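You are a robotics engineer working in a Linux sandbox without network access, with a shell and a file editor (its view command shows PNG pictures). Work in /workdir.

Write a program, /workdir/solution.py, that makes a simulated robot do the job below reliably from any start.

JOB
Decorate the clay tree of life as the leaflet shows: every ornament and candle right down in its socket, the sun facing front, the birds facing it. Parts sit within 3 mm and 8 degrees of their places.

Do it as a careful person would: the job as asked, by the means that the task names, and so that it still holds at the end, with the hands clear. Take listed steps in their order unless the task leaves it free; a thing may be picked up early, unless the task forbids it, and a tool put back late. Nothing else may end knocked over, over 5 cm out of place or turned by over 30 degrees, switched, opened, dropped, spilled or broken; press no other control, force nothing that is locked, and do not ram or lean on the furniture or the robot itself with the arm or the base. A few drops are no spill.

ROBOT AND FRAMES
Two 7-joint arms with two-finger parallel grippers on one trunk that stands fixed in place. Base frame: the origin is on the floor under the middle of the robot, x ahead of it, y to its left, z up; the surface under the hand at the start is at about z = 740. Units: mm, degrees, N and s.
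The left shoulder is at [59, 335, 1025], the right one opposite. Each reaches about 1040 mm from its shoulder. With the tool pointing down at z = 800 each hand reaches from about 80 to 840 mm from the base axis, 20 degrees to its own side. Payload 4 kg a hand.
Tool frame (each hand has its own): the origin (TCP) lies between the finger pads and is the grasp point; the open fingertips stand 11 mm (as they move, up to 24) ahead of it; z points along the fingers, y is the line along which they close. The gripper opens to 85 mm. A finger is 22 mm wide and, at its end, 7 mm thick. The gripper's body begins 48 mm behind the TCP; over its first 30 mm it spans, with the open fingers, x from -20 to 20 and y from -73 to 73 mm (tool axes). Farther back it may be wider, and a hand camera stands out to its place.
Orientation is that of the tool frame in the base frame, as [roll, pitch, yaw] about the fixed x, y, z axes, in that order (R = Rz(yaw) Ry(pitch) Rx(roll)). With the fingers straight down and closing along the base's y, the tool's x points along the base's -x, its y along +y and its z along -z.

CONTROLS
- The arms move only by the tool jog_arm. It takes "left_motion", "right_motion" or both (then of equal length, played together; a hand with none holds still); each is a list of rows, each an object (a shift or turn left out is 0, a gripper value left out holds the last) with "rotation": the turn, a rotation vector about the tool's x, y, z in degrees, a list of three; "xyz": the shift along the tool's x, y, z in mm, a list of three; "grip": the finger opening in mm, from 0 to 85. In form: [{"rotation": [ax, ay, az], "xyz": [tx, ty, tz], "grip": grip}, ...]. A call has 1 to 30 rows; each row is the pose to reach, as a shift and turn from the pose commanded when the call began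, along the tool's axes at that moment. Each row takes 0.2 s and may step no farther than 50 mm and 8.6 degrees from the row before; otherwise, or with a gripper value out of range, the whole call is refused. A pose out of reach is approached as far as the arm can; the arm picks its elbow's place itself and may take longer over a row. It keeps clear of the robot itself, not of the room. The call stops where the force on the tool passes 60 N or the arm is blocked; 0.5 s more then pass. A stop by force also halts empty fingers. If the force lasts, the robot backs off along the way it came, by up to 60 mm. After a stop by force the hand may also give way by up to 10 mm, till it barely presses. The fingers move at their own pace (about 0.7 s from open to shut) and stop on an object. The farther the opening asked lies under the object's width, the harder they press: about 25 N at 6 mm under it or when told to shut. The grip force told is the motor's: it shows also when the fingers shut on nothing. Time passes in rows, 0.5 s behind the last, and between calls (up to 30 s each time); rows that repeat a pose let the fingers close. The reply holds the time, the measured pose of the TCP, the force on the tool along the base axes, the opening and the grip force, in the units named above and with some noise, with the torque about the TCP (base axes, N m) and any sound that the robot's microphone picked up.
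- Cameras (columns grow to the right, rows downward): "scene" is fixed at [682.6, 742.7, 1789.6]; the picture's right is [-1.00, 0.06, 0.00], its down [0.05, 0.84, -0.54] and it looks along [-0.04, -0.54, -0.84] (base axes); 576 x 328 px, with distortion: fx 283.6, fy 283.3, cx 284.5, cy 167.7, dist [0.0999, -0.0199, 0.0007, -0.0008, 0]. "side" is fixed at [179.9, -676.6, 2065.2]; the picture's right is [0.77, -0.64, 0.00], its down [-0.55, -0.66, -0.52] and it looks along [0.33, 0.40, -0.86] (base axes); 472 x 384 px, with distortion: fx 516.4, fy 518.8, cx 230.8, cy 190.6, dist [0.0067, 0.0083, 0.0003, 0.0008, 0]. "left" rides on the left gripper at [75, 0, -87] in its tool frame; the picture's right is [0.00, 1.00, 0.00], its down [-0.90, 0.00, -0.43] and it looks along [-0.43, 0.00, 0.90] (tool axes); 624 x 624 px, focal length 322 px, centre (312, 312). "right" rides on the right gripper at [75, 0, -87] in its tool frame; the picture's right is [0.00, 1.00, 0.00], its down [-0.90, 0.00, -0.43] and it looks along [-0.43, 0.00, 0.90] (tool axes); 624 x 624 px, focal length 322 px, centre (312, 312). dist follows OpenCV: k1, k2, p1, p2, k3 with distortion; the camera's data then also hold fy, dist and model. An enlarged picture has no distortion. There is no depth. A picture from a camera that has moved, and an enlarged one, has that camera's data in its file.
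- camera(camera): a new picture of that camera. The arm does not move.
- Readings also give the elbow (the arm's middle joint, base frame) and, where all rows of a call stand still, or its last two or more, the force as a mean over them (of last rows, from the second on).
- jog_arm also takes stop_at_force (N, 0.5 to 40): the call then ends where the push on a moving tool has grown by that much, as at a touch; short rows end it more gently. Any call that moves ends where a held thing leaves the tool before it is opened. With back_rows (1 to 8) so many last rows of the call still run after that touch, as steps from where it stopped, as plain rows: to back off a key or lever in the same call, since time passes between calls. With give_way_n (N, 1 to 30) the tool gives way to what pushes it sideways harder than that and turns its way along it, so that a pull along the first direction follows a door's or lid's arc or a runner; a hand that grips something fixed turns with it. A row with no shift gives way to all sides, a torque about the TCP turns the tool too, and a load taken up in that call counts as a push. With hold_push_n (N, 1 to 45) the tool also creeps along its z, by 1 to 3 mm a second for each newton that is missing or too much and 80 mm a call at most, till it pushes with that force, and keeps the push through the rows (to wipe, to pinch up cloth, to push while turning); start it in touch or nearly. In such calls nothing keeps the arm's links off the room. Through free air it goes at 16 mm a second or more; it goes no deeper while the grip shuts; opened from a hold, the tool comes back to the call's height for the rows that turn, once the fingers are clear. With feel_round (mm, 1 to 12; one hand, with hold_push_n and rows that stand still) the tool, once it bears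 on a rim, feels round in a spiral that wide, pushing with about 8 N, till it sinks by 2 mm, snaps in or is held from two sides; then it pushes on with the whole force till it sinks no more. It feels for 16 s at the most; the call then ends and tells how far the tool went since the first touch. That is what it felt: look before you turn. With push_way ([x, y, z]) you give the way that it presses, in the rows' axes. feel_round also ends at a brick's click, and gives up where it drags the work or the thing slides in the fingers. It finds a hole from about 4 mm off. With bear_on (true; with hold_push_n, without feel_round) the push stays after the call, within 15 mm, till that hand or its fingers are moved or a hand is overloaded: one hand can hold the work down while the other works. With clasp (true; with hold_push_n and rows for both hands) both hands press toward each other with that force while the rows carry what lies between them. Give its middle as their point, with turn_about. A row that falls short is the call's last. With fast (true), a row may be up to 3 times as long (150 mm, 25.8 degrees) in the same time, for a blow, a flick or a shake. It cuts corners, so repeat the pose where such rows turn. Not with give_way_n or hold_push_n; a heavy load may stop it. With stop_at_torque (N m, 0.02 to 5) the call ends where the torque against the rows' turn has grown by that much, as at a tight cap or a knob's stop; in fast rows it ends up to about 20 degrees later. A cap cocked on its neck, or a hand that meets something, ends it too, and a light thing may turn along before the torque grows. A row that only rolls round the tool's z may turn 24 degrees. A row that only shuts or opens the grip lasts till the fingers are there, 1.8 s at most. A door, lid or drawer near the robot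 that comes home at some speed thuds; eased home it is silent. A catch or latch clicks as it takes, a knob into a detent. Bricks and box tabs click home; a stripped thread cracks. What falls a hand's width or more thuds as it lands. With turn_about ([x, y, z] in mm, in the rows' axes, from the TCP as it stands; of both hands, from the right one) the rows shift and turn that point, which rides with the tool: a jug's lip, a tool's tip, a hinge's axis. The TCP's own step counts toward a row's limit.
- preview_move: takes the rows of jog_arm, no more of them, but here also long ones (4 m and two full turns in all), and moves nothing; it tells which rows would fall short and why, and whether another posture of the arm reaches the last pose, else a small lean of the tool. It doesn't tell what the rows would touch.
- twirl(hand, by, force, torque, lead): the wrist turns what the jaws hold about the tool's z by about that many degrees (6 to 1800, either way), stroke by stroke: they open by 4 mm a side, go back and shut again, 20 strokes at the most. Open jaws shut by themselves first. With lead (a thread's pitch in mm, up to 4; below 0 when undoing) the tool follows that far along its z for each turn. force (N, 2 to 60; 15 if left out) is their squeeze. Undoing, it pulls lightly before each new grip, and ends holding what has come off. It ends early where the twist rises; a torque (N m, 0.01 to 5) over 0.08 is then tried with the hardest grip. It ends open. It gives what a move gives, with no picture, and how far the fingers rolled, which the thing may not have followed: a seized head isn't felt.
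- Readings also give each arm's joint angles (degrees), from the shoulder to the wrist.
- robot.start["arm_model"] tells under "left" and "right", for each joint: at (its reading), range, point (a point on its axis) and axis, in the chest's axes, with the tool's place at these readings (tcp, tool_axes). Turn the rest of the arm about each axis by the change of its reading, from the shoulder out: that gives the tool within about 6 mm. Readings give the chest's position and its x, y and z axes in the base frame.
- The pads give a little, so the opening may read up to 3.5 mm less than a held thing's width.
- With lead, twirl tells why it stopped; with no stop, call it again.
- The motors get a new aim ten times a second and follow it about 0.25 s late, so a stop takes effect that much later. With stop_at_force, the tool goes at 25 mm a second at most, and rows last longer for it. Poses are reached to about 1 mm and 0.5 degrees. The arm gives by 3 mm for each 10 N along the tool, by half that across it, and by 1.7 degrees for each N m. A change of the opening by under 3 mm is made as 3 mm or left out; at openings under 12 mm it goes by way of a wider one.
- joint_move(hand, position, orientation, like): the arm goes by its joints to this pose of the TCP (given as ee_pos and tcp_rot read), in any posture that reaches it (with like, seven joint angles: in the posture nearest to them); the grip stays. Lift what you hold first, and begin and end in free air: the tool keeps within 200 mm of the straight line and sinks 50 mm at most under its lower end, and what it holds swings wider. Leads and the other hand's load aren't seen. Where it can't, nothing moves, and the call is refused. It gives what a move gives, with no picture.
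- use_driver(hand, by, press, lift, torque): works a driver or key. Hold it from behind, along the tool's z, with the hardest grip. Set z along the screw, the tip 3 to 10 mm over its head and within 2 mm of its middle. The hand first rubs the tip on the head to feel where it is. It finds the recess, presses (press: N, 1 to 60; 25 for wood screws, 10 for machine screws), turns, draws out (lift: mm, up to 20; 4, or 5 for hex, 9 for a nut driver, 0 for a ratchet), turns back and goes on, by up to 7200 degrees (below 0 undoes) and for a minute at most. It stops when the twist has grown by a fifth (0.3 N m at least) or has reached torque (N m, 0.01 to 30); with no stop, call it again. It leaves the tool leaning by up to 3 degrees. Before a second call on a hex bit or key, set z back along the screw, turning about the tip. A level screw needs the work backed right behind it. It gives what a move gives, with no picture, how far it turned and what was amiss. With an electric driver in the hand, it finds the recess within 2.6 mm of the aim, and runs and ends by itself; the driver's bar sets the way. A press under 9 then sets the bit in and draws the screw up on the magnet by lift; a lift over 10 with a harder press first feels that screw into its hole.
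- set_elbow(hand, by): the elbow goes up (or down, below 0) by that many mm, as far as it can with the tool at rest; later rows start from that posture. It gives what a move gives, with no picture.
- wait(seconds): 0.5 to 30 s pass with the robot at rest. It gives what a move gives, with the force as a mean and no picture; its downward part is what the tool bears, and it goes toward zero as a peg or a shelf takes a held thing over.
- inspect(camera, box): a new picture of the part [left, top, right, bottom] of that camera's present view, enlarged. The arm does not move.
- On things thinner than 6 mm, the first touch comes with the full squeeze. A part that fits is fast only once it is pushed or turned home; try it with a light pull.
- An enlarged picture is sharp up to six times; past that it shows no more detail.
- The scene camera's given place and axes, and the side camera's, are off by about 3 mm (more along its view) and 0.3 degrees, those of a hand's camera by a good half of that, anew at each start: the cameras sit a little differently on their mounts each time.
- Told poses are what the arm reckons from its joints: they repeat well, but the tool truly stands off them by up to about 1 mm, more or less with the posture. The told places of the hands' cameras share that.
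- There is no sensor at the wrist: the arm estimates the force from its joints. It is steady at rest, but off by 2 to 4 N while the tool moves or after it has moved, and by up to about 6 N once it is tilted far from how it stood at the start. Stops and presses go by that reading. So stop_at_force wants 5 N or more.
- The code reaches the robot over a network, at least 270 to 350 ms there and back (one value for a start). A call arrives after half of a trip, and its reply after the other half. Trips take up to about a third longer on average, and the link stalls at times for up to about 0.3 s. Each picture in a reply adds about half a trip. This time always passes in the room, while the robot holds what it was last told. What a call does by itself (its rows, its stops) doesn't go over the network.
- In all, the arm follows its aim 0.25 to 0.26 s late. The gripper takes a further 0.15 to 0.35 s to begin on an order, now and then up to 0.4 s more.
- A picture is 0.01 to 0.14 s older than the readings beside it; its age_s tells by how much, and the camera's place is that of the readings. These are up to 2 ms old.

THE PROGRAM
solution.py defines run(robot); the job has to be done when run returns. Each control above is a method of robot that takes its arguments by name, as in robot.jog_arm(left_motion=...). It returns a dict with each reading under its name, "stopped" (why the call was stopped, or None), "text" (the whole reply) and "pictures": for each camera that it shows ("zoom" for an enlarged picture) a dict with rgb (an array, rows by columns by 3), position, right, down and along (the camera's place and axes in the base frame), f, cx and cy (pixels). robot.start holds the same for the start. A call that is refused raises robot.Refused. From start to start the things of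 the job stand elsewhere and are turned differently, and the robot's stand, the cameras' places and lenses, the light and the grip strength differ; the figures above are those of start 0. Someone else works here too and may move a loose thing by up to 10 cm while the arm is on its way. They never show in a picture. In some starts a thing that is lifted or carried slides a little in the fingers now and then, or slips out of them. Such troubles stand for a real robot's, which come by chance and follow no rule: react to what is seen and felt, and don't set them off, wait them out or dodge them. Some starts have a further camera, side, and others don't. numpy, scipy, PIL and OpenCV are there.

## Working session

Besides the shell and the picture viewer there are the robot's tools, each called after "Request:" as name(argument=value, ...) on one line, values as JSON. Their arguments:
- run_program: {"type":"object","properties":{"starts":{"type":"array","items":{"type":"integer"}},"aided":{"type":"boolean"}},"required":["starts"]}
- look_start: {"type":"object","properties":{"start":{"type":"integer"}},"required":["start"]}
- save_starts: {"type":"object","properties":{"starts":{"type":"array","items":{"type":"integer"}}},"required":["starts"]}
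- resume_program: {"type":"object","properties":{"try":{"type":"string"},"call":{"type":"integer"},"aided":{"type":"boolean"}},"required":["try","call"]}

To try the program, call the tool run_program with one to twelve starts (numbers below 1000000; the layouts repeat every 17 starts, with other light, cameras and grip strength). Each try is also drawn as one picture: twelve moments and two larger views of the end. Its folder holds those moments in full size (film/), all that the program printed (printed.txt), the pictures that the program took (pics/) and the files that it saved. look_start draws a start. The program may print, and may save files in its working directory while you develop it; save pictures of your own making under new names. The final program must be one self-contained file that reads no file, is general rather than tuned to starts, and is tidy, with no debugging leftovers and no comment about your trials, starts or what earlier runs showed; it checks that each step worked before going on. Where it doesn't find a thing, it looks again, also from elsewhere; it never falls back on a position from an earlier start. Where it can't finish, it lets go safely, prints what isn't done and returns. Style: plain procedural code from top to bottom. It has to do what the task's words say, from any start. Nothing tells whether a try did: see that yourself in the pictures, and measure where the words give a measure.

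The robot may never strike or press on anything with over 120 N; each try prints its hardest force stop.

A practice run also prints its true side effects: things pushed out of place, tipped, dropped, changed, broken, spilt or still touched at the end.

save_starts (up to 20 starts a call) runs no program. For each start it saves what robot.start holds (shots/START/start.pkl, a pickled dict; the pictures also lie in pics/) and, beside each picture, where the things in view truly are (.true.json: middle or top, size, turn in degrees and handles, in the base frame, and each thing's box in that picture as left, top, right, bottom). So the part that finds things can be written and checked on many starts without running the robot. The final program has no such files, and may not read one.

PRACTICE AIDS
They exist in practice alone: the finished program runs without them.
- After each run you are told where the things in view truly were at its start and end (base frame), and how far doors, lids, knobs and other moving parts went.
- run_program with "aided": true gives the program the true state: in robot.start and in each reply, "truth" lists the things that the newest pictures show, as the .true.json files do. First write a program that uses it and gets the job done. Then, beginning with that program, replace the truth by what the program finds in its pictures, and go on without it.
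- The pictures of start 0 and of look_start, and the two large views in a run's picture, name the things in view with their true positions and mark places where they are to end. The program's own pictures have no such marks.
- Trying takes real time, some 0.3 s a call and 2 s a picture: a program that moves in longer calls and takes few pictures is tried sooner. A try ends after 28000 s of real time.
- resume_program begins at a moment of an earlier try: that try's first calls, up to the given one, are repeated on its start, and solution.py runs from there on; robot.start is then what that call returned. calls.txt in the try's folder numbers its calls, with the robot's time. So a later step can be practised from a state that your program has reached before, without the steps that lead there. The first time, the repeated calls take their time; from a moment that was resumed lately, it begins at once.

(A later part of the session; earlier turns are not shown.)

View /workdir/dev/a.png

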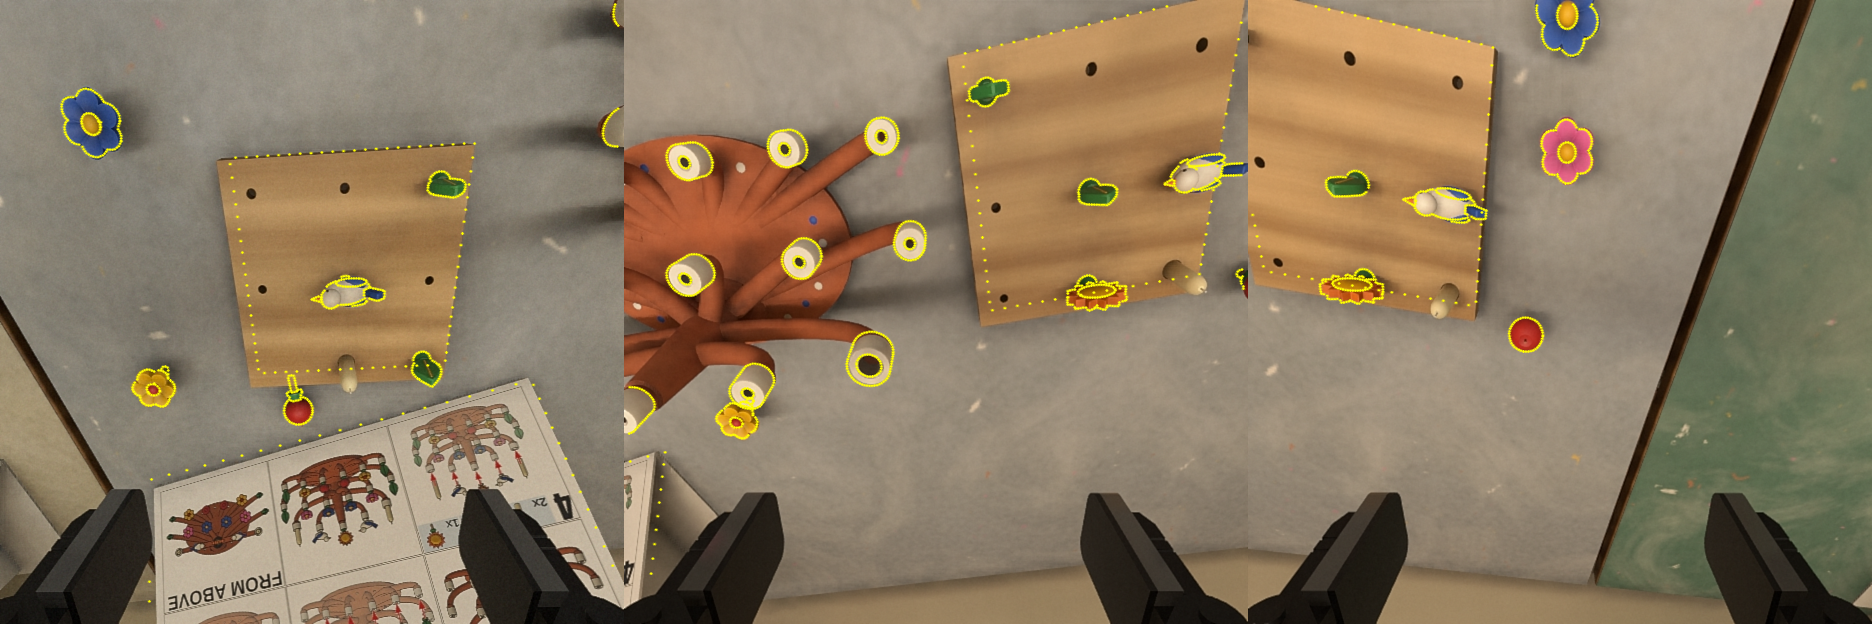

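```bash
cd /workdir; ls -la . dev runs; cat dev/p1.py
```

```text
.:
total 36
drwxr-xr-x  7 agent agent 4096 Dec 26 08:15 .
drwxr-xr-x 22 root  root  4096 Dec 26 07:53 ..
drwxr-xr-x  2 agent agent 4096 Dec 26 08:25 dev
drwxr-xr-x  2 agent agent 4096 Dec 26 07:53 pics
drwxr-xr-x 13 agent agent 4096 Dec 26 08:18 runs
drwxr-xr-x 36 agent agent 4096 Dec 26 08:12 shots
-rw-r--r--  1 agent agent 2790 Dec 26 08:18 solution.py
drwxr-xr-x  3 agent agent 4096 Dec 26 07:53 start0

dev:
total 10696
drwxr-xr-x 2 agent agent    4096 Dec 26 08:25 .
drwxr-xr-x 7 agent agent    4096 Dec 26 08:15 ..
-rw-r--r-- 1 agent agent 1575902 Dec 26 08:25 a.png
-rw-r--r-- 1 agent agent  896495 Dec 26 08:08 b.png
-rw-r--r-- 1 agent agent    1807 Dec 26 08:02 base.py
-rw-r--r-- 1 agent agent    1814 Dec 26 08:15 col.py
-rw-r--r-- 1 agent agent     698 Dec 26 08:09 lay.py
-rw-r--r-- 1 agent agent 3189189 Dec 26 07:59 leaflet.png
-rw-r--r-- 1 agent agent    1108 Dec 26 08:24 lib.py
-rw-r--r-- 1 agent agent 2716842 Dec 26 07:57 m0.png
-rw-r--r-- 1 agent agent 2473565 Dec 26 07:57 m1.png
-rw-r--r-- 1 agent agent     919 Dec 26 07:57 mont.py
-rw-r--r-- 1 agent agent    1031 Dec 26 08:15 ov.py
-rw-r--r-- 1 agent agent    6809 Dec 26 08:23 p1.py
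-rw-r--r-- 1 agent agent   22280 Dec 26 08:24 p2.py
-rw-r--r-- 1 agent agent    1407 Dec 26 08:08 rect.py
-rw-r--r-- 1 agent agent    1631 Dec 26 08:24 t1.py
-rw-r--r-- 1 agent agent    1720 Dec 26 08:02 tri.py
-rw-r--r-- 1 agent agent    4126 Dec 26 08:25 w5.pkl
-rw-r--r-- 1 agent agent    4126 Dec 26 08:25 w7.pkl

runs:
total 52
drwxr-xr-x 13 agent agent 4096 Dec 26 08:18 .
drwxr-xr-x  7 agent agent 4096 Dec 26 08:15 ..
drwxr-xr-x  3 agent agent 4096 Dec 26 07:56 002_start1
drwxr-xr-x  4 agent agent 4096 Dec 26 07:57 003_start0
drwxr-xr-x  4 agent agent 4096 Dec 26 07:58 004_start0
drwxr-xr-x  4 agent agent 4096 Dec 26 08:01 005_start0
drwxr-xr-x  4 agent agent 4096 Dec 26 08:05 006_start0
drwxr-xr-x  4 agent agent 4096 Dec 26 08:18 008_start1
drwxr-xr-x  4 agent agent 4096 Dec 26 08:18 008_start13
drwxr-xr-x  4 agent agent 4096 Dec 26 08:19 008_start3
drwxr-xr-x  4 agent agent 4096 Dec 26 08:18 008_start5
drwxr-xr-x  4 agent agent 4096 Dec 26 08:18 008_start7
drwxr-xr-x  4 agent agent 4096 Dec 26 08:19 008_start9
"""Decorates the clay tree of life, row by row, as its leaflet shows.

Lengths are in mm and angles in degrees. A pose is a 4 x 4 matrix. A part's frame has its
origin at the tip of its peg and z along the peg; the tree's frame has its origin under the
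middle of its foot, x along the rows and y toward its back.
"""
import cv2
import numpy as np
from scipy import ndimage
from scipy.spatial.transform import Rotation

TABLE = 740.0
RACK_HEIGHT = 22.0
RACK_SIDE = 170.0
PEG = 16.0


# ---------------------------------------------------------------- poses

def shift(x=0.0, y=0.0, z=0.0):
    pose = np.eye(4)
    pose[:3, 3] = x, y, z
    return pose


def turn(axis, degrees):
    i, j = {"x": (1, 2), "y": (2, 0), "z": (0, 1)}[axis]
    c, s = np.cos(np.radians(degrees)), np.sin(np.radians(degrees))
    pose = np.eye(4)
    pose[i, i], pose[i, j], pose[j, i], pose[j, j] = c, -s, s, c
    return pose


def inverse(pose):
    back = np.eye(4)
    back[:3, :3] = pose[:3, :3].T
    back[:3, 3] = -pose[:3, :3].T @ pose[:3, 3]
    return back


def carry(pose, points):
    return np.asarray(points, float) @ pose[:3, :3].T + pose[:3, 3]


def wrap(degrees, period=360.0):
    return (degrees + period / 2) % period - period / 2


def yaw_of(pose):
    return np.degrees(np.arctan2(pose[1, 0], pose[0, 0]))


def lean_of(pose):
    return np.degrees(np.arccos(np.clip(pose[2, 2], -1, 1)))


# ---------------------------------------------------------------- shapes
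# A shape is a list of convex pieces, each a colour and its corner points.

def lathe(profile, sides=20):
    a = np.arange(sides) * 2 * np.pi / sides
    return np.vstack([np.c_[r * np.cos(a), r * np.sin(a), np.full(sides, z)] for r, z in profile])


def egg(half_axes, sides=16):
    a = np.linspace(0, np.pi, sides // 2 + 3)
    return lathe(zip(np.sin(a), np.cos(a)), sides) * half_axes


def block(low, high):
    return np.array([(x, y, z) for x in (low[0], high[0]) for y in (low[1], high[1]) for z in (low[2], high[2])], float)


def slab(outline, half):
    return np.array([(x, y, z) for x, z in outline for y in (-half, half)], float)


def stalk(colour):
    return [("peg", lathe([(2, 0), (3, 1.2), (3, PEG)])),
            (colour, lathe([(7.5, PEG), (7.5, 18.2), (5, 21.5)])),
            (colour, lathe([(5, 21.5), (5, 24.5)]))]


def flower_shape(colour, heart):
    rings = ((3.0, 2.2, 23.5), (7.3, 5.0, 27.0), (10.2, 6.9, 33.0), (10.9, 7.3, 39.0), (11.0, 7.0, 42.4))
    petal = np.vstack([lathe([(r, z)], 14) + (0, out, 0) for out, r, z in rings])
    return (stalk("green") + [(colour, carry(turn("z", a), petal)) for a in range(0, 360, 60)]
            + [(heart, lathe([(5.8, 41.0), (4.9, 42.9), (3, 44.5), (0, 45.2)]))])


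def apple_shape():
    a = np.radians(np.linspace(-66, 66, 9))
    return stalk("green") + [("red", lathe(zip(14.3 * np.cos(a), 35.4 + 14.2 * np.sin(a)), 24))]


def leaf_shape():
    edge = ((5, 23), (9.3, 27.5), (11.5, 33), (12, 38), (10.9, 43.5), (8, 49.5), (4.3, 55.5), (0.5, 61))
    rim = [(s * x, z) for x, z in edge for s in (-1, 1)]
    face = [(np.sign(x) * max(abs(x) - 1.5, 0), min(z, 59.5)) for x, z in rim]
    return stalk("green") + [("green", np.vstack([slab(rim, 2.0), slab(face, 3.5)]))]


def sun_shape():
    triangle = slab([(22 * np.cos(a), 22 * np.sin(a)) for a in np.radians([90, 210, 330])], 3.5)
    dome = lathe([(13.6, 3.5), (9, 5.1), (4, 5.9)])
    return (stalk("green") + [("orange", carry(shift(z=43) @ turn("y", a), triangle)) for a in (0, 30, 60, 90)]
            + [("yellow", carry(shift(z=43) @ turn("x", a), dome)) for a in (-90, 90)])


def bird_shape():
    body = shift(z=32.8) @ turn("y", -14)
    return (stalk("white")
            + [("white", carry(body, egg((19.6, 9.8, 10.0)))),
               ("white", egg((7.5, 7.5, 7.5)) + (13, 0, 46.3)),
               ("orange", carry(shift(20, 0, 46.3) @ turn("y", 90), lathe([(2.7, 0), (0.2, 7.4)], 8))),
               ("blue", slab([(-17.8, 33.8), (-13, 38.5), (-22, 49.2), (-28, 43.4)], 2.8))]
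            + [("blue", egg((12.0, 2.8, 5.5)) + (-3.5, y, 34.5)) for y in (-7.6, 7.6)])


SHAPES = {"yellow flower": flower_shape("yellow", "red"),
          "pink flower": flower_shape("pink", "yellow"),
          "blue flower": flower_shape("blue", "yellow"),
          "apple": apple_shape(), "leaf": leaf_shape(), "sun": sun_shape(), "bird": bird_shape(),
          "candle": [("wax", lathe([(6, 0), (7, 1.2), (7, 60), (5.5, 63), (2.2, 66)]))]}


# The leaflet's steps in their order: the front, the middle and the back row. Each entry is
# the part, the socket's mouth in the tree's frame, and the part's turn there.
STEPS = [[(kind, (side * x, y, z), 180.0 if kind == "bird" and side > 0 else 0.0)
          for kind, x, z in row for side in ((-1, 1) if x else (1,))]
         for y, row in ((-65, (("apple", 32, 70), ("yellow flower", 94, 65), ("leaf", 154, 60))),
                        (-10, (("blue flower", 34, 125), ("pink flower", 100, 115), ("leaf", 166, 100))),
                        (45, (("sun", 0, 185), ("bird", 68, 170), ("candle", 136, 150))))]
SOCKETS = [socket for step in STEPS for socket in step]


def socket_shape(kind, mouth):
    radius, bore, height = (13.0, 7.5, 22.0) if kind == "candle" else (9.5, 3.3, 20.0)
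    return [("white", lathe([(radius, -height), (radius, 0)], 24) + mouth),
            ("hole", lathe([(bore, -1.7)]) + mouth)]


def branch(mouth):
    """Points along the middle of the branch that ends under this socket."""
    x, y, z = mouth
    root = (0, 45, z - 45 - 0.22 * abs(x)) if y > -30 else (0, 0, 14)
    t = np.linspace(0, 1, 16)[:, None]
    return (1 - t) ** 2 * root + 2 * t * (1 - t) * (x, y, root[2]) + t ** 2 * (x, y, z - 22)


def fingertip(opening):
    """How far the fingertips stand ahead of the TCP; the fingers swing on links."""
    return np.sqrt(57.15 ** 2 - (opening / 2 - 5.6) ** 2) - 32.55


def finger_boxes(opening):
    """The two fingers in the tool's frame, as boxes: low corner, high corner, rounding."""
    tip, y = fingertip(opening), opening / 2
    one = [((-7.5, y + 1, tip - 37), (7.5, y + 6, tip - 1), 1.0),
           ((-10, y + 1, tip - 37), (10, y + 6, tip - 4), 1.0),
           ((-7.5, y + 7, tip - 42), (7.5, y + 14, tip - 6.5), 0.0),
           ((-12, y + 3, tip - 60), (12, y + 28, tip - 45), 3.0),
           ((-15, y + 4, tip - 80), (15, min(y + 41, 68), tip - 63), 5.0)]
    return one + [((a[0], -b[1], a[2]), (b[0], -a[1], b[2]), r) for a, b, r in one]


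def pad_shape(opening):
    tip, a = fingertip(opening), np.radians(np.linspace(0, 90, 5))
    outline = [(s * x, z) for x, z in zip(6 + 5 * np.cos(a), tip - 5 + 5 * np.sin(a)) for s in (-1, 1)]
    pad = slab(outline + [(-11, tip - 37.5), (11, tip - 37.5)], 3.5)
    return [("dark", pad + (0, s * (opening / 2 + 3.5), 0)) for s in (-1, 1)]
```

```bash
cd /workdir; cat dev/p2.py; cat dev/lib.py dev/t1.py dev/base.py dev/lay.py
```

```text
# ---------------------------------------------------------------- pictures

# Each colour is a stroke in the plane of log(red / green) and log(blue / green), taken
# against the table's grey: its two ends and its width.
COLOURS = {"red": ((0.95, -0.03), (1.6, -0.25), 0.15), "pink": ((0.45, 0.28), (1.0, 0.55), 0.15),
           "blue": ((-0.2, 0.4), (-0.55, 0.75), 0.17), "green": ((-0.4, -0.4), (-0.8, -0.7), 0.2),
           "yellow": ((0.22, -0.8), (0.28, -2.2), 0.14), "orange": ((0.55, -0.6), (0.8, -1.4), 0.12),
           "clay": ((0.45, -0.28), (0.8, -0.6), 0.1), "wood": ((0.15, -0.25), (0.3, -0.47), 0.06),
           "wax": ((0.02, -0.18), (0.07, -0.5), 0.05), "peg": ((0.22, -0.28), (0.38, -0.55), 0.09),
           "white": ((-0.02, 0.02), (0.08, -0.1), 0.07), "print": ((0.22, -0.14), (0.8, -0.55), 0.08)}


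def project(pic, points):
    local = carry(inverse(pic["pose"]), points)
    return pic["f"] * local[..., :2] / np.maximum(local[..., 2:], 1.0) + pic["centre"]


def depth(pic, points):
    return (points - pic["pose"][:3, 3]) @ pic["pose"][:3, 2]


def at_height(pic, pixels, z):
    """Where the rays through these pixels meet the level z."""
    flat = (np.asarray(pixels, float) - pic["centre"]) / pic["f"]
    ray = flat @ pic["pose"][:3, :2].T + pic["pose"][:3, 2]
    return pic["pose"][:3, 3] + ray * (z - pic["pose"][2, 3]) / np.minimum(ray[..., 2:], -1e-3)


def sample(image, pixels):
    """The image at these pixels (rows by columns by 2), and 0 outside it."""
    return cv2.remap(image, pixels.astype(np.float32), None, cv2.INTER_LINEAR)


def paint(image, pixels, value):
    hull = cv2.convexHull(np.clip(pixels, -4000, 4000).astype(np.float32))
    cv2.fillConvexPoly(image, np.round(hull * 8).astype(np.int32), value, shift=3)


def told(shot):
    """The camera's pose as the robot tells it."""
    pose = shift(*shot["position"])
    pose[:3, :3] = Rotation.from_matrix(np.c_[shot["right"], shot["down"], shot["along"]]).as_matrix()
    return pose


def make_picture(shot, hand, tool, opening, offset, grey):
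    """A hand camera's picture, with the camera's corrected pose and a mask of the free view."""
    pose = shift(*(tool[:3, :3] @ offset)) @ told(shot)
    pic = {"rgb": np.asarray(shot["rgb"], np.float32), "pose": pose, "f": shot["f"], "hand": hand,
           "centre": np.array([shot["cx"], shot["cy"]]) - 0.5, "tool": tool, "opening": opening,
           "grey": grey, "maps": {}}
    free = np.ones(pic["rgb"].shape[:2], np.float32)
    for low, high, rounding in finger_boxes(opening):
        paint(free, project(pic, carry(tool, block(np.subtract(low, rounding + 0.6), np.add(high, rounding + 0.6)))), 0)
    free[max(int(pic["centre"][1] + 0.64 * pic["f"]), 0):] = 0
    pic["free"] = free
    return pic


def table_grey(pics):
    """The table's colour in these pictures, as the two log ratios."""
    found = []
    for pic in pics:
        rgb = pic["rgb"][(pic["free"] > 0) & (pic["rgb"].min(2) > 80)][::7]
        ratios = np.log((rgb[:, [0, 2]] + 4) / (rgb[:, [1]] + 4))
        found.append(ratios[np.abs(ratios - (0.05, -0.07)).max(1) < 0.16])
    return np.median(np.vstack(found), 0)


def likeness(pic, colour):
    """For each pixel, how well it matches the colour, from 0 to 1."""
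    maps = pic["maps"]
    if not maps:
        soft = cv2.GaussianBlur(pic["rgb"], (0, 0), 0.7) + 4
        maps["ratios"] = np.log(soft[..., [0, 2]] / soft[..., [1]]) - np.float32(pic["grey"])
        maps["light"] = soft.max(2)
    if colour not in maps:
        if colour in ("dark", "hole"):
            maps[colour] = np.clip(((110 if colour == "dark" else 150) - maps["light"]) / 40, 0, 1)
        else:
            a, b, width = (np.float32(v) for v in COLOURS[colour])
            along = np.clip((maps["ratios"] - a) @ (b - a) / ((b - a) @ (b - a)), 0, 1)
            off = ((maps["ratios"] - a - along[..., None] * (b - a)) ** 2).sum(2) / width ** 2
            floor = 60 if colour in ("white", "wax", "wood", "print") else 20
            maps[colour] = np.clip((maps["light"] - floor) / 25, 0, 1) / (1 + (off / 2) ** 2)
    return maps[colour]


def in_view(pic, point, border=8):
    u, v = project(pic, point)
    rows, columns = pic["free"].shape
    return depth(pic, point) > 50 and border < u < columns - border and border < v < rows - border


def outline(pic, pieces, blinds):
    """Points on the visible outline of placed pieces: place, pixel, outward normal and colour."""
    everything = list(pieces) + [(None, points) for points in blinds]
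    pixels = [project(pic, points) for _, points in everything]
    depths = [depth(pic, points.mean(0)) for _, points in everything]
    labels = np.zeros(pic["free"].shape, np.float32)
    for i in np.argsort(depths)[::-1]:
        if depths[i] > 40:
            paint(labels, pixels[i], float(i + 1))
    names = np.array([""] + [colour or "blind" for colour, _ in everything])
    found = []
    for i, (colour, points) in enumerate(pieces):
        if depths[i] < 40:
            continue
        ring = cv2.convexHull(pixels[i].astype(np.float32), returnPoints=False)[:, 0]
        ring = np.r_[ring, ring[0]]
        sides = np.diff(pixels[i][ring], axis=0)
        lengths = np.linalg.norm(sides, axis=1) + 1e-9
        ends = np.cumsum(lengths)
        marks = np.arange(0.5, ends[-1], max(2.5, ends[-1] / 80, pic["f"] / depths[i]))
        k = np.searchsorted(ends, marks)
        back = ((ends[k] - marks) / lengths[k])[:, None]
        place = points[ring[k + 1]] * (1 - back) + points[ring[k]] * back
        found.append(np.c_[place, np.c_[sides[k, 1], -sides[k, 0]] / lengths[k, None], np.full(len(k), i + 1)])
    found = np.vstack(found + [np.zeros((0, 6))])
    place, normal, own = found[:, :3], found[:, 3:5], found[:, 5].astype(int)
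    pixel = project(pic, place)
    size = np.array(labels.shape[::-1]) - 1
    inner, outer = (np.clip(np.round(pixel + d * normal), 0, size).astype(int).T[::-1] for d in (-1.2, 2.5))
    keep = ((pixel > 4) & (pixel < size - 4)).all(1) & (labels[tuple(inner)] == own)
    beyond = labels[tuple(outer)].astype(int)
    keep &= (names[beyond] != names[own]) & (names[beyond] != "blind")
    between = np.abs(carry(inverse(pic["tool"]), place)[:, 1]) < pic["opening"] / 2 - 1
    keep &= between | (names[own] == "dark") | ((pic["free"][tuple(inner)] > 0) & (pic["free"][tuple(outer)] > 0))
    return place[keep], pixel[keep], normal[keep], names[own][keep]


def find_edges(pic, pieces, blinds, reach):
    """Looks across the outline, up to reach, for the picture's edges.

    Gives for each point its place, the direction across, the gap to the edge, the edge's
    quality from 0 to 1 and the size of a pixel there.
    """
    place, pixel, normal, colours = outline(pic, pieces, blinds)
    if not len(place):
        return np.zeros((0, 9))
    grain = depth(pic, place) / pic["f"]
    span = max(reach / np.median(grain), 2.0)
    step = max(span / 12, 0.5)
    side = max(2, int(round(2 / step)))
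    ticks = np.arange(-int(span / step) - side, int(span / step) + side + 1) * step
    line = pixel[:, None] + normal[:, None] * ticks[:, None]
    rgb = np.sqrt(sample(pic["rgb"], line))
    like = np.zeros(line.shape[:2], np.float32)
    for colour in set(colours):
        like[colours == colour] = sample(likeness(pic, colour), line[colours == colour])
    slope = np.linalg.norm(ndimage.gaussian_filter1d(rgb, max(0.7 / step, 0.7), axis=1, order=1), axis=2)[:, side:-side]
    contrast = np.linalg.norm(rgb[:, 2 * side:] - rgb[:, :-2 * side], axis=2)
    inside, outside = like[:, :-2 * side], like[:, 2 * side:]
    plain = np.isin(colours, ("white", "wax", "peg"))[:, None]
    quality = np.minimum(contrast / 1.2, 1) * inside * (1 - np.where(plain, 0.4, 0.8) * outside)
    ticks = ticks[side:-side]
    best = (quality * np.sqrt(slope) * np.exp(-0.5 * (ticks / span) ** 2)).argmax(1)
    near = np.abs(ticks - ticks[best, None]) <= max(1.5, step)
    weight = slope ** 2 * near + 1e-12
    gap = (weight @ ticks) / weight.sum(1) * grain
    axes, flat = pic["pose"][:3, :3], (pixel - pic["centre"]) / pic["f"]
    across = normal @ axes[:, :2].T - (normal * flat).sum(1)[:, None] * axes[:, 2]
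    return np.c_[place, across, gap, quality[np.arange(len(best)), best], grain]


def placed(shape, pose):
    return [(colour, carry(pose, points)) for colour, points in shape]


def fit(pics, shape, pose, loose, reaches, blinds=(), axes=np.eye(3), pivot=None):
    """Moves a shape onto the edges in the pictures; gives its pose and the share of its outline found.

    loose tells how far it is free to shift along and to turn about the axes, at the pivot.
    """
    if pivot is None:
        pivot = np.mean([points.mean(0) for _, points in shape], 0)
    stiff, total, support = 1 / np.square(loose, dtype=float), np.zeros(6), 0.0
    for reach in reaches:
        edges = np.vstack([find_edges(pic, placed(shape, pose), blinds, reach) for pic in pics] + [np.zeros((0, 9))])
        if len(edges) < 8:
            return pose, 0.0
        middle = carry(pose, pivot)
        across, gap, quality, grain = edges[:, 3:6], edges[:, 6], edges[:, 7], edges[:, 8]
        slopes = np.c_[across @ axes, np.radians(np.cross(edges[:, :3] - middle, across)) @ axes]
        noise = np.hypot(0.15, 0.5 * grain)
        trust = quality / noise ** 2 * min(1.0, 60 / len(edges))
        change = np.zeros(6)
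        for scale in (reach, reach / 2, reach / 3, reach / 4):
            weight = trust / (1 + ((gap - slopes @ change) / np.maximum(scale, 2 * noise)) ** 2) ** 2
            change = np.linalg.solve(slopes.T * weight @ slopes + np.diag(stiff), slopes.T @ (weight * gap) - stiff * total)
        total += change
        spin = np.eye(4)
        spin[:3, :3] = Rotation.from_rotvec(axes @ change[3:], degrees=True).as_matrix()
        pose = shift(*(middle + axes @ change[:3])) @ spin @ shift(*-middle) @ pose
        support = np.mean((np.abs(gap - slopes @ change) < 0.45 + grain) & (quality > 0.2))
    return pose, support


def scan(pics, marks, around, spans, steps):
    """The upright pose on a grid of x, y and yaw at which marks best meet their colours, and its score.

    marks is a list of points, colour and weight.
    """
    grid = np.stack(np.meshgrid(*(c + np.arange(-s, s + d / 2, d) for c, s, d in zip(around, spans, steps))), -1).reshape(-1, 3)
    c, s = np.cos(np.radians(grid[:, 2:])), np.sin(np.radians(grid[:, 2:]))
    score = np.zeros(len(grid))
    for points, colour, weight in marks:
        x, y, z = np.asarray(points, float).T
        places = np.float32(np.stack([grid[:, :1] + c * x - s * y, grid[:, 1:2] + s * x + c * y, TABLE + z + 0 * c], -1))
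        hits, views = np.zeros((2,) + places.shape[:2])
        for pic in pics:
            blur = 0.3 * steps[0] * pic["f"] / max(pic["pose"][2, 3] - TABLE, 100)
            both = cv2.GaussianBlur(np.dstack([likeness(pic, colour) * pic["free"], pic["free"]]), (0, 0), blur)
            seen = sample(both, project(pic, places))
            hits += seen[..., 0]
            views += seen[..., 1]
        score += weight * (hits / (views + 0.3)).mean(1)
    return grid[score.argmax()], score.max()


def upright(x, y, yaw, z=TABLE):
    return shift(x, y, z) @ turn("z", yaw)


def plan_view(pics, colour, z):
    """The colour's likeness at the level z over the work area, in cells of 3 mm, and the cells' places."""
    x, y = np.meshgrid(np.arange(240, 1020, 3.0), np.arange(-720, 760, 3.0))
    places = np.dstack([x, y, np.full_like(x, z)])
    hits, views = np.zeros((2,) + x.shape)
    for pic in pics:
        pixels = project(pic, places)
        hits += sample(likeness(pic, colour) * pic["free"], pixels)
        views += sample(pic["free"], pixels)
    return hits / (views + 0.1), places


# ---------------------------------------------------------------- finding the things

FOOT = lathe([(1, 0), (1, 8), (0.85, 13), (0.3, 22)], 48) * (110, 80, 1)
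RACK_HOLES = [(x, y, RACK_HEIGHT) for x in (-70, 0, 70) for y in (-70, 0, 70)]
RACK = [("wood", block((-RACK_SIDE / 2, -RACK_SIDE / 2, RACK_HEIGHT - 0.5), (RACK_SIDE / 2, RACK_SIDE / 2, RACK_HEIGHT)))]
LEAFLET_SIZE = (426.0, 305.0)
LEAFLET_LEAN = turn("y", 30)


def seat(tree, index):
    """The pose of the part that belongs in this socket."""
    kind, mouth, yaw = SOCKETS[index]
    return tree @ shift(*mouth) @ shift(z=-sink(kind)) @ turn("z", yaw)


def sink(kind):
    """How deep a part goes into its hole."""
    return 18.5 if kind == "candle" else PEG


def showing(kind, sunk):
    """A part's shape without what is hidden when it stands in a hole."""
    if not sunk:
        return SHAPES[kind]
    return [(colour, np.maximum(points, (-99, -99, sink(kind)))) for colour, points in SHAPES[kind] if colour != "peg"]


def fit_tree(pics, tree, filled, loose, reaches, blinds=()):
    shape = [piece for i, (kind, mouth, _) in enumerate(SOCKETS) for piece in socket_shape(kind, mouth)[:1 if i in filled else 2]]
    worn = [points for i in filled for _, points in placed(showing(SOCKETS[i][0], True), seat(tree, i))]
    return fit(pics, shape, tree, loose, reaches, worn + list(blinds))


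def find_tree(pics, filled):
    clay, places = plan_view(pics, "clay", TABLE + 14)
    middle = places.reshape(-1, 3)[cv2.blur(clay, (45, 45)).argmax()]
    boughs = np.vstack([branch(mouth)[5:13:3] for _, mouth, _ in SOCKETS])
    rim = lathe([(1, 8)], 24)
    marks = [(boughs, "clay", 1.0), (rim * (100, 70, 1), "clay", 0.5), (rim * (120, 90, 1), "clay", -0.5)]
    guess, _ = scan(pics, marks, (*middle[:2], 0), (32, 32, 180), (8, 8, 5))
    guess, _ = scan(pics, marks, guess, (9, 9, 5), (3, 3, 1))
    tree, support = fit_tree(pics, upright(*guess), filled, (20, 20, 1, 0.1, 0.1, 8), (7, 5, 3, 2, 1.5))
    return tree, support


def find_racks(pics):
    wood, places = plan_view(pics, "wood", TABLE + RACK_HEIGHT)
    mask = cv2.morphologyEx(np.uint8(wood > 0.45), cv2.MORPH_OPEN, np.ones((5, 5), np.uint8))
    racks = []
    for contour in cv2.findContours(mask, cv2.RETR_EXTERNAL, cv2.CHAIN_APPROX_NONE)[0]:
        (x, y), sides, yaw = cv2.minAreaRect(np.float32(places[contour[:, 0, 1], contour[:, 0, 0], :2]))
        if np.abs(np.subtract(sides, RACK_SIDE)).max() < 35:
            racks.append(fit(pics, RACK, upright(x, y, yaw), (20, 20, 0.1, 0.01, 0.01, 10), (12, 6, 3, 2))[0])
    return racks


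def find_leaflet(pics):
    """The leaflet's pose, by the six drawings on it."""
    drawings = ((-2, 36, 10), (-137, 58, 32), (135, 167, 11), (134, 24, 10), (-2, 165, 10), (-137, 164, 10))
    ink = [(0, y + a, z + b * (half - 7)) for y, z, half in drawings for a in (-24, 0, 24) for b in (-1, 1)]
    paper = [(0, y + a, z - half - 7) for y, z, half in drawings for a in (-35, 0, 35)] + [(0, y, 104) for y in (-170, -137, -104)]
    marks = [(carry(LEAFLET_LEAN, ink), "print", 1.0), (carry(LEAFLET_LEAN, paper), "print", -0.5),
             (carry(LEAFLET_LEAN, paper), "white", 0.3)]
    guess, _ = scan(pics, marks, (840, 0, 0), (208, 544, 24), (16, 32, 6))
    guess, _ = scan(pics, marks, guess, (20, 32, 6), (5, 8, 1.5))
    guess, score = scan(pics, marks, guess, (6, 9, 2), (2, 3, 0.5))
    return upright(*guess), score


# For each part: the colour that gives it away, the middle of its head, its symmetry
# about the peg, and the ways it can lie, as its lean and its roll about the peg.
LOOKS = {"yellow flower": ("yellow", (0, 0, 36), 60, ((65, 0), (170, 0))),
         "pink flower": ("pink", (0, 0, 36), 60, ((65, 0), (170, 0))),
         "blue flower": ("blue", (0, 0, 36), 60, ((65, 0), (170, 0))),
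         "apple": ("red", (0, 0, 35.4), 0, ((73, 0),)),
         "leaf": ("green", (0, 0, 38), 180, ((96, 90),)),
         "sun": ("orange", (0, 0, 43), 180, ((94, 90),)),
         "bird": ("blue", (-3, 0, 35), 360, ((84, 90), (84, 270))),
         "candle": ("wax", (0, 0, 42), 0, ((90, 0),))}


def corners(kind):
    return np.vstack([points for _, points in SHAPES[kind]])


def resting(kind, lean, roll, level):
    """The part's pose over the origin when it rests on this level, with its head toward x."""
    pose = turn("y", lean) @ turn("z", roll) @ shift(*np.negative(LOOKS[kind][1]))
    return shift(z=level - carry(pose, corners(kind))[:, 2].min()) @ pose


def stances(kind):
    """The ways a part may be met: its pose over the origin, the yaws to try, and whether it is in a hole."""
    _, _, symmetry, lying = LOOKS[kind]
    yaws = np.arange(0, max(symmetry, 1), 15)
    found = [(resting(kind, 0, 0, TABLE + RACK_HEIGHT - sink(kind)), yaws, True)]
    if kind not in ("leaf", "sun", "bird"):
        found.append((resting(kind, 0, 0, TABLE), yaws, False))
    return found + [(resting(kind, lean, roll, TABLE + up), np.arange(0, 360, 20), False)
                    for lean, roll in lying for up in (0, RACK_HEIGHT - 3)]


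def match(pic, kind, pose, sunk, slack, patches):
    """How well the part's colours match the picture within slack of this pose: score and best pose."""
    colour, head = LOOKS[kind][:2]
    middle = carry(pose, head)
    scale, at = depth(pic, middle) / pic["f"], project(pic, middle)
    pieces = placed(showing(kind, sunk), pose)
    shades = sorted({c for c, _ in pieces})
    labels = np.zeros((97, 97), np.uint8)
    for shade, points in sorted(pieces, key=lambda piece: -depth(pic, piece[1].mean(0))):
        paint(labels, (project(pic, points) - at) * scale + 48, shades.index(shade) + 1)
    key = (round(at[0]), round(at[1]), round(scale, 2))
    if key not in patches:
        ticks = np.arange(-48 - slack, 49 + slack) / scale
        window = np.dstack(np.meshgrid(at[0] + ticks, at[1] + ticks))
        patches[key] = {c: sample(likeness(pic, c), window) * sample(pic["free"], window) for c, _ in SHAPES[kind]}
    halo = np.float32(cv2.dilate(labels, np.ones((11, 11), np.uint8)) > 0) * (labels == 0)
    total, area = 0.0, 1e-6
    for i, shade in enumerate(shades):
        weight = {"white": 0.3, "peg": 0.5}.get(shade, 1.0)
        stencil = np.float32(labels == i + 1) * weight
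        area += stencil.sum()
        total = total + cv2.matchTemplate(patches[key][shade], stencil - 0.7 * halo * (shade == colour), cv2.TM_CCORR)
    row, column = np.unravel_index(total.argmax(), total.shape)
    moved = at_height(pic, at + (np.array([column, row]) - slack) / scale, middle[2]) - middle
    return total.max() / area, shift(*moved) @ pose


def blobs(pic, kind):
    """The pixels at which patches of the part's colour lie, the largest first."""
    mask = np.uint8(likeness(pic, LOOKS[kind][0]) * pic["free"] > 0.5)
    mask = cv2.morphologyEx(mask, cv2.MORPH_OPEN, np.ones((3, 3), np.uint8))
    _, _, stats, middles = cv2.connectedComponentsWithStats(mask)
    found = []
    for box, pixel in zip(stats[1:], middles[1:]):
        place = at_height(pic, pixel, TABLE + 30)
        area = box[4] * (depth(pic, place) / pic["f"]) ** 2
        if 240 < place[0] < 1000 and abs(place[1]) < 750 and (40 if kind == "bird" else 110) < area < 3500:
            found.append((area, pixel))
    return [pixel for _, pixel in sorted(found, key=lambda blob: -blob[0])]


def settle(pics, kind, pose, sunk, reaches=(5, 3, 2, 1.5)):
    """Fits a part to the pictures that show it, and rates the result."""
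    head = LOOKS[kind][1]
    pics = sorted((pic for pic in pics if in_view(pic, carry(pose, head))), key=lambda pic: depth(pic, carry(pose, head)))[:4]
    standing = lean_of(pose) < 12
    loose = (10, 10, 0.7, 1, 1, 15) if standing else (10, 10, 4 if len(pics) > 1 else 1, 8, 8, 15)
    pose, support = fit(pics, showing(kind, sunk), pose, loose, reaches, pivot=head)
    scores = sorted(match(pic, kind, pose, sunk, 1, {})[0] for pic in pics)[-2:]
    return {"kind": kind, "pose": pose, "sunk": sunk, "support": support, "score": (np.mean(scores or [0]) + support) / 2}


def identify(pics, pic, kind, pixel):
    """The best reading of the patch at this pixel as such a part, or None."""
    readings, patches = [], {}
    for pose, yaws, sunk in stances(kind):
        x, y, _ = at_height(pic, pixel, carry(pose, LOOKS[kind][1])[2])
        readings.append(max((match(pic, kind, upright(x, y, yaw, 0) @ pose, sunk, 14, patches) for yaw in yaws),
                            key=lambda reading: reading[0]) + (sunk,))
    least = max(0.4, max(reading[0] for reading in readings) - 0.15)
    parts = [settle(pics, kind, pose, sunk) for score, pose, sunk in readings if score >= least]
    return max(parts, key=lambda part: part["score"], default=None)


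def head_of(part):
    return carry(part["pose"], LOOKS[part["kind"]][1])


def on_leaflet(pic, pixel, leaflet):
    sheet = carry(leaflet @ LEAFLET_LEAN, block((0, -LEAFLET_SIZE[0] / 2, 18), (0, LEAFLET_SIZE[0] / 2, LEAFLET_SIZE[1])))
    return cv2.pointPolygonTest(cv2.convexHull(np.float32(project(pic, sheet))), tuple(map(float, pixel)), False) > 0


def find_parts(pics, kinds, known, leaflet):
    """The parts of these kinds that the pictures show, apart from the known ones; the surest first."""
    found = []
    for kind in kinds:
        for pic in pics:
            for pixel in blobs(pic, kind):
                sure = known + [part for part in found if part["score"] > 0.7]
                if any(np.linalg.norm(project(pic, head_of(part)) - pixel) * depth(pic, head_of(part)) / pic["f"]
                       < (24 if part["kind"] in (kind, "bird") else 12) for part in sure):
                    continue
                if leaflet is None or not on_leaflet(pic, pixel, leaflet):
                    found += filter(None, [identify(pics, pic, kind, pixel)])
    parts = []
    for part in sorted(found, key=lambda part: -part["score"]):
        if part["score"] > 0.5 and all(np.linalg.norm(head_of(part) - head_of(other)) > 20 for other in known + parts):
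            parts.append(part)
    return parts


def camera_offset(pics):
    """How far the camera truly sits from its told place, in the tool's frame, by the fingers in its pictures."""
    shifts = []
    for pic in pics:
        pose, support = fit([pic], pad_shape(pic["opening"]), pic["tool"], (5, 5, 5, 0.01, 0.01, 0.01), (5, 3, 2, 1, 0.6))
        if support > 0.3:
            shifts.append(-(inverse(pic["tool"]) @ pose)[:3, 3])
    return np.median(shifts, 0) if shifts else np.zeros(3)


import sys,pickle,time,glob; sys.path.insert(0,'/workdir/dev')
for f in sorted(glob.glob('/workdir/dev/p[0-9].py')): exec(compile(open(f).read(),f,'exec'))
from lay import things
def toolof(r,h):
    T=shift(*r[h+'_ee_pos']); T[:3,:3]=Rotation.from_euler('xyz',r[h+'_tcp_rot'],degrees=True).as_matrix(); return T
def draw(pic,shape,T,im=None,col=(0,255,255)):
    if im is None: im=np.ascontiguousarray(pic['rgb'][:,:,::-1]).astype(np.uint8)
    _,px,_,_=outline(pic,placed(shape,T),[])
    for p in px: cv2.circle(im,(int(p[0]*16),int(p[1]*16)),12,col,-1,cv2.LINE_AA,4)
    return im
def surveypics(s,cal=True):
    o=pickle.load(open(f'/workdir/runs/008_start{s}/out.pkl','rb')); out=[]
    for hand in('left','right'):
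        st=pickle.load(open(f'/workdir/shots/{s}/start.pkl','rb')); mount=inverse(toolof(st,hand))@told(st['pictures'][hand])
        mk=lambda off,g:[make_picture(P,h,told(P)@inverse(mount),r[h+'_grip_width'],off,g) for h,r,P in o if h==hand]
        pics=mk(np.zeros(3),(0,0)); g=table_grey(pics); off=camera_offset(pics) if cal else np.zeros(3)
        out+=mk(off,g)
    return out
from lib import *
for s in map(int,sys.argv[1:]):
    pics=surveypics(s); th=things(s); t0=time.time()
    tree,sup=find_tree(pics,[]); t=[t for t in th if 'tree' in t['name']][0]; t1=time.time()
    print(s,'tree',(tree[:3,3]-[*t['centre'][:2],740]).round(1),round(wrap(yaw_of(tree)-t['yaw']),1),round(sup,2))
    racks=find_racks(pics); t2=time.time(); lf,sc=find_leaflet(pics); t3=time.time()
    print('  racks',[(r[:2,3].round(1),round(yaw_of(r),1)) for r in racks],'leaflet',lf[:2,3],round(yaw_of(lf),1),round(sc,2))
    parts=find_parts(pics,list(SHAPES),[],lf); t4=time.time(); print('  t',np.diff([t0,t1,t2,t3,t4]).round(1))
    for p in parts:
        hz={'apple':24,'leaf':30.5,'sun':32.5,'bird':26.7}.get(p['kind'],22.5); c=carry(p['pose'],(0,0,hz))
        t=min(th,key=lambda t:np.linalg.norm(c-t['centre'])); sym=LOOKS[p['kind']][2]
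        ok=t['name'].split()[1] in p['kind']
        print('   %-14s sc %.2f sup %.2f lean %3.0f'%(p['kind'],p['score'],p['support'],lean_of(p['pose'])),p['sunk'],*(((c-t['centre']).round(1),round(wrap(yaw_of(p['pose'])-t['yaw'],sym)) if sym else '',t['tilt']) if ok else (c.round(),)))
    pickle.dump(dict(tree=tree,racks=racks,leaflet=lf,parts=parts),open(f'dev/w{s}.pkl','wb'))
    I=[]
    for pic in pics:
        im=draw(pic,[p for kd,m,_ in SOCKETS for p in socket_shape(kd,m)],tree)
        for p in parts: draw(pic,showing(p['kind'],p['sunk']),p['pose'],im)
        for r in racks: draw(pic,RACK,r,im)
        draw(pic,[('white',carry(LEAFLET_LEAN,block((0,-213,0),(1,213,305))))],lf,im)
        I.append(im)
    cv2.imwrite('dev/a.png',np.hstack([I[i] for i in (5,2,1)]))
import numpy as np, cv2, pickle
from scipy.spatial.transform import Rotation as Rot
S={}
def note(r):
    S['r']=r
    return r
def pose(h):
    r=S['r']
    return np.array(r[h+'_ee_pos'],float), Rot.from_euler('xyz',r[h+'_tcp_rot'],degrees=True).as_matrix()
def down(yaw,tilt=0):
    # yaw: heading of the tool's -x ; camera sits at +x
    return (Rot.from_euler('z',yaw,degrees=True)*Rot.from_euler('y',-tilt,degrees=True)).as_matrix()@np.diag([-1.,1,-1])
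def move(robot,h,p,R,grip=None,step=40,**kw):
    p0,R0=S.get(h) or pose(h)
    p=np.array(p,float)
    rv=Rot.from_matrix(R0.T@R).as_rotvec(degrees=True); d=R0.T@(p-p0)
    n=int(max(1,np.ceil(np.linalg.norm(d)/step),np.ceil(np.linalg.norm(rv)/8)))
    rows=[dict(xyz=(d*(i+1)/n).tolist(),rotation=(rv*(i+1)/n).tolist()) for i in range(n)]
    if grip is not None:
        for r in rows: r['grip']=grip
    r=note(robot.jog_arm(**{h+'_motion':rows},**kw))
    S[h]=(p,R) if not r['stopped'] and np.linalg.norm(pose(h)[0]-p)<3 else None
    return r
def dump(name,o):
    pickle.dump(o,open(name+'.pkl','wb'))
def proj(P,X):
    d=np.atleast_2d(X)-P['position']
    z=d@P['along']
    return np.c_[P['cx']+P['f']*(d@P['right'])/z, P['cy']+P['f']*(d@P['down'])/z]
CAM_P=np.array([75.,0,-87]); CAM_R=np.array([[0,-.903,-.43],[1,0,0],[0,-.43,.903]])
def zoom(robot,h,X,half):
    p,R=pose(h); c=p+R@CAM_P; d=(R@CAM_R).T@(np.array(X)-c)
    u=312+322.4*d[:2]/d[2]; w=max(52,322.4*half/d[2]); w=min(w,312)
    u=np.clip(u,w,624-w)
    return robot.inspect(camera=h,box=[int(u[0]-w),int(u[1]-w),int(u[0]-w)+int(2*w),int(u[1]-w)+int(2*w)])['pictures']['zoom']
def look(robot,h,X,yaw,tilt,dist,aim=(0,-0.15)):
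    R=down(yaw,tilt); a=CAM_R@np.array([aim[0],aim[1],1]); a/=np.linalg.norm(a)
    c=np.array(X)-dist*(R@a)
    return move(robot,h,c-R@CAM_P,R)
import pickle,json,numpy as np
def things(s):
    th={}
    for c in ('scene','side','left','right'):
        try:
            for t in json.load(open(f'shots/{s}/pics/000_{c}.true.json'))['things']: th[(t['name'],tuple(t['centre']))]=t
        except FileNotFoundError: pass
    return list(th.values())
if __name__=='__main__':
  for s in range(17):
    print(s,' '.join('%s(%d,%d%s)'%(t['name'][5:7],*t['centre'][:2],'' if t['name'][5] in'fa' else ',%d'%t['yaw']) for t in sorted(things(s),key=lambda t:t['name'][::-1]) if 'leaf' not in t['name']))
  A=np.array([t['centre'] for s in range(17) for t in things(s)]); print(A.min(0),A.max(0), set(t['tilt'] for s in range(17) for t in things(s)))
```

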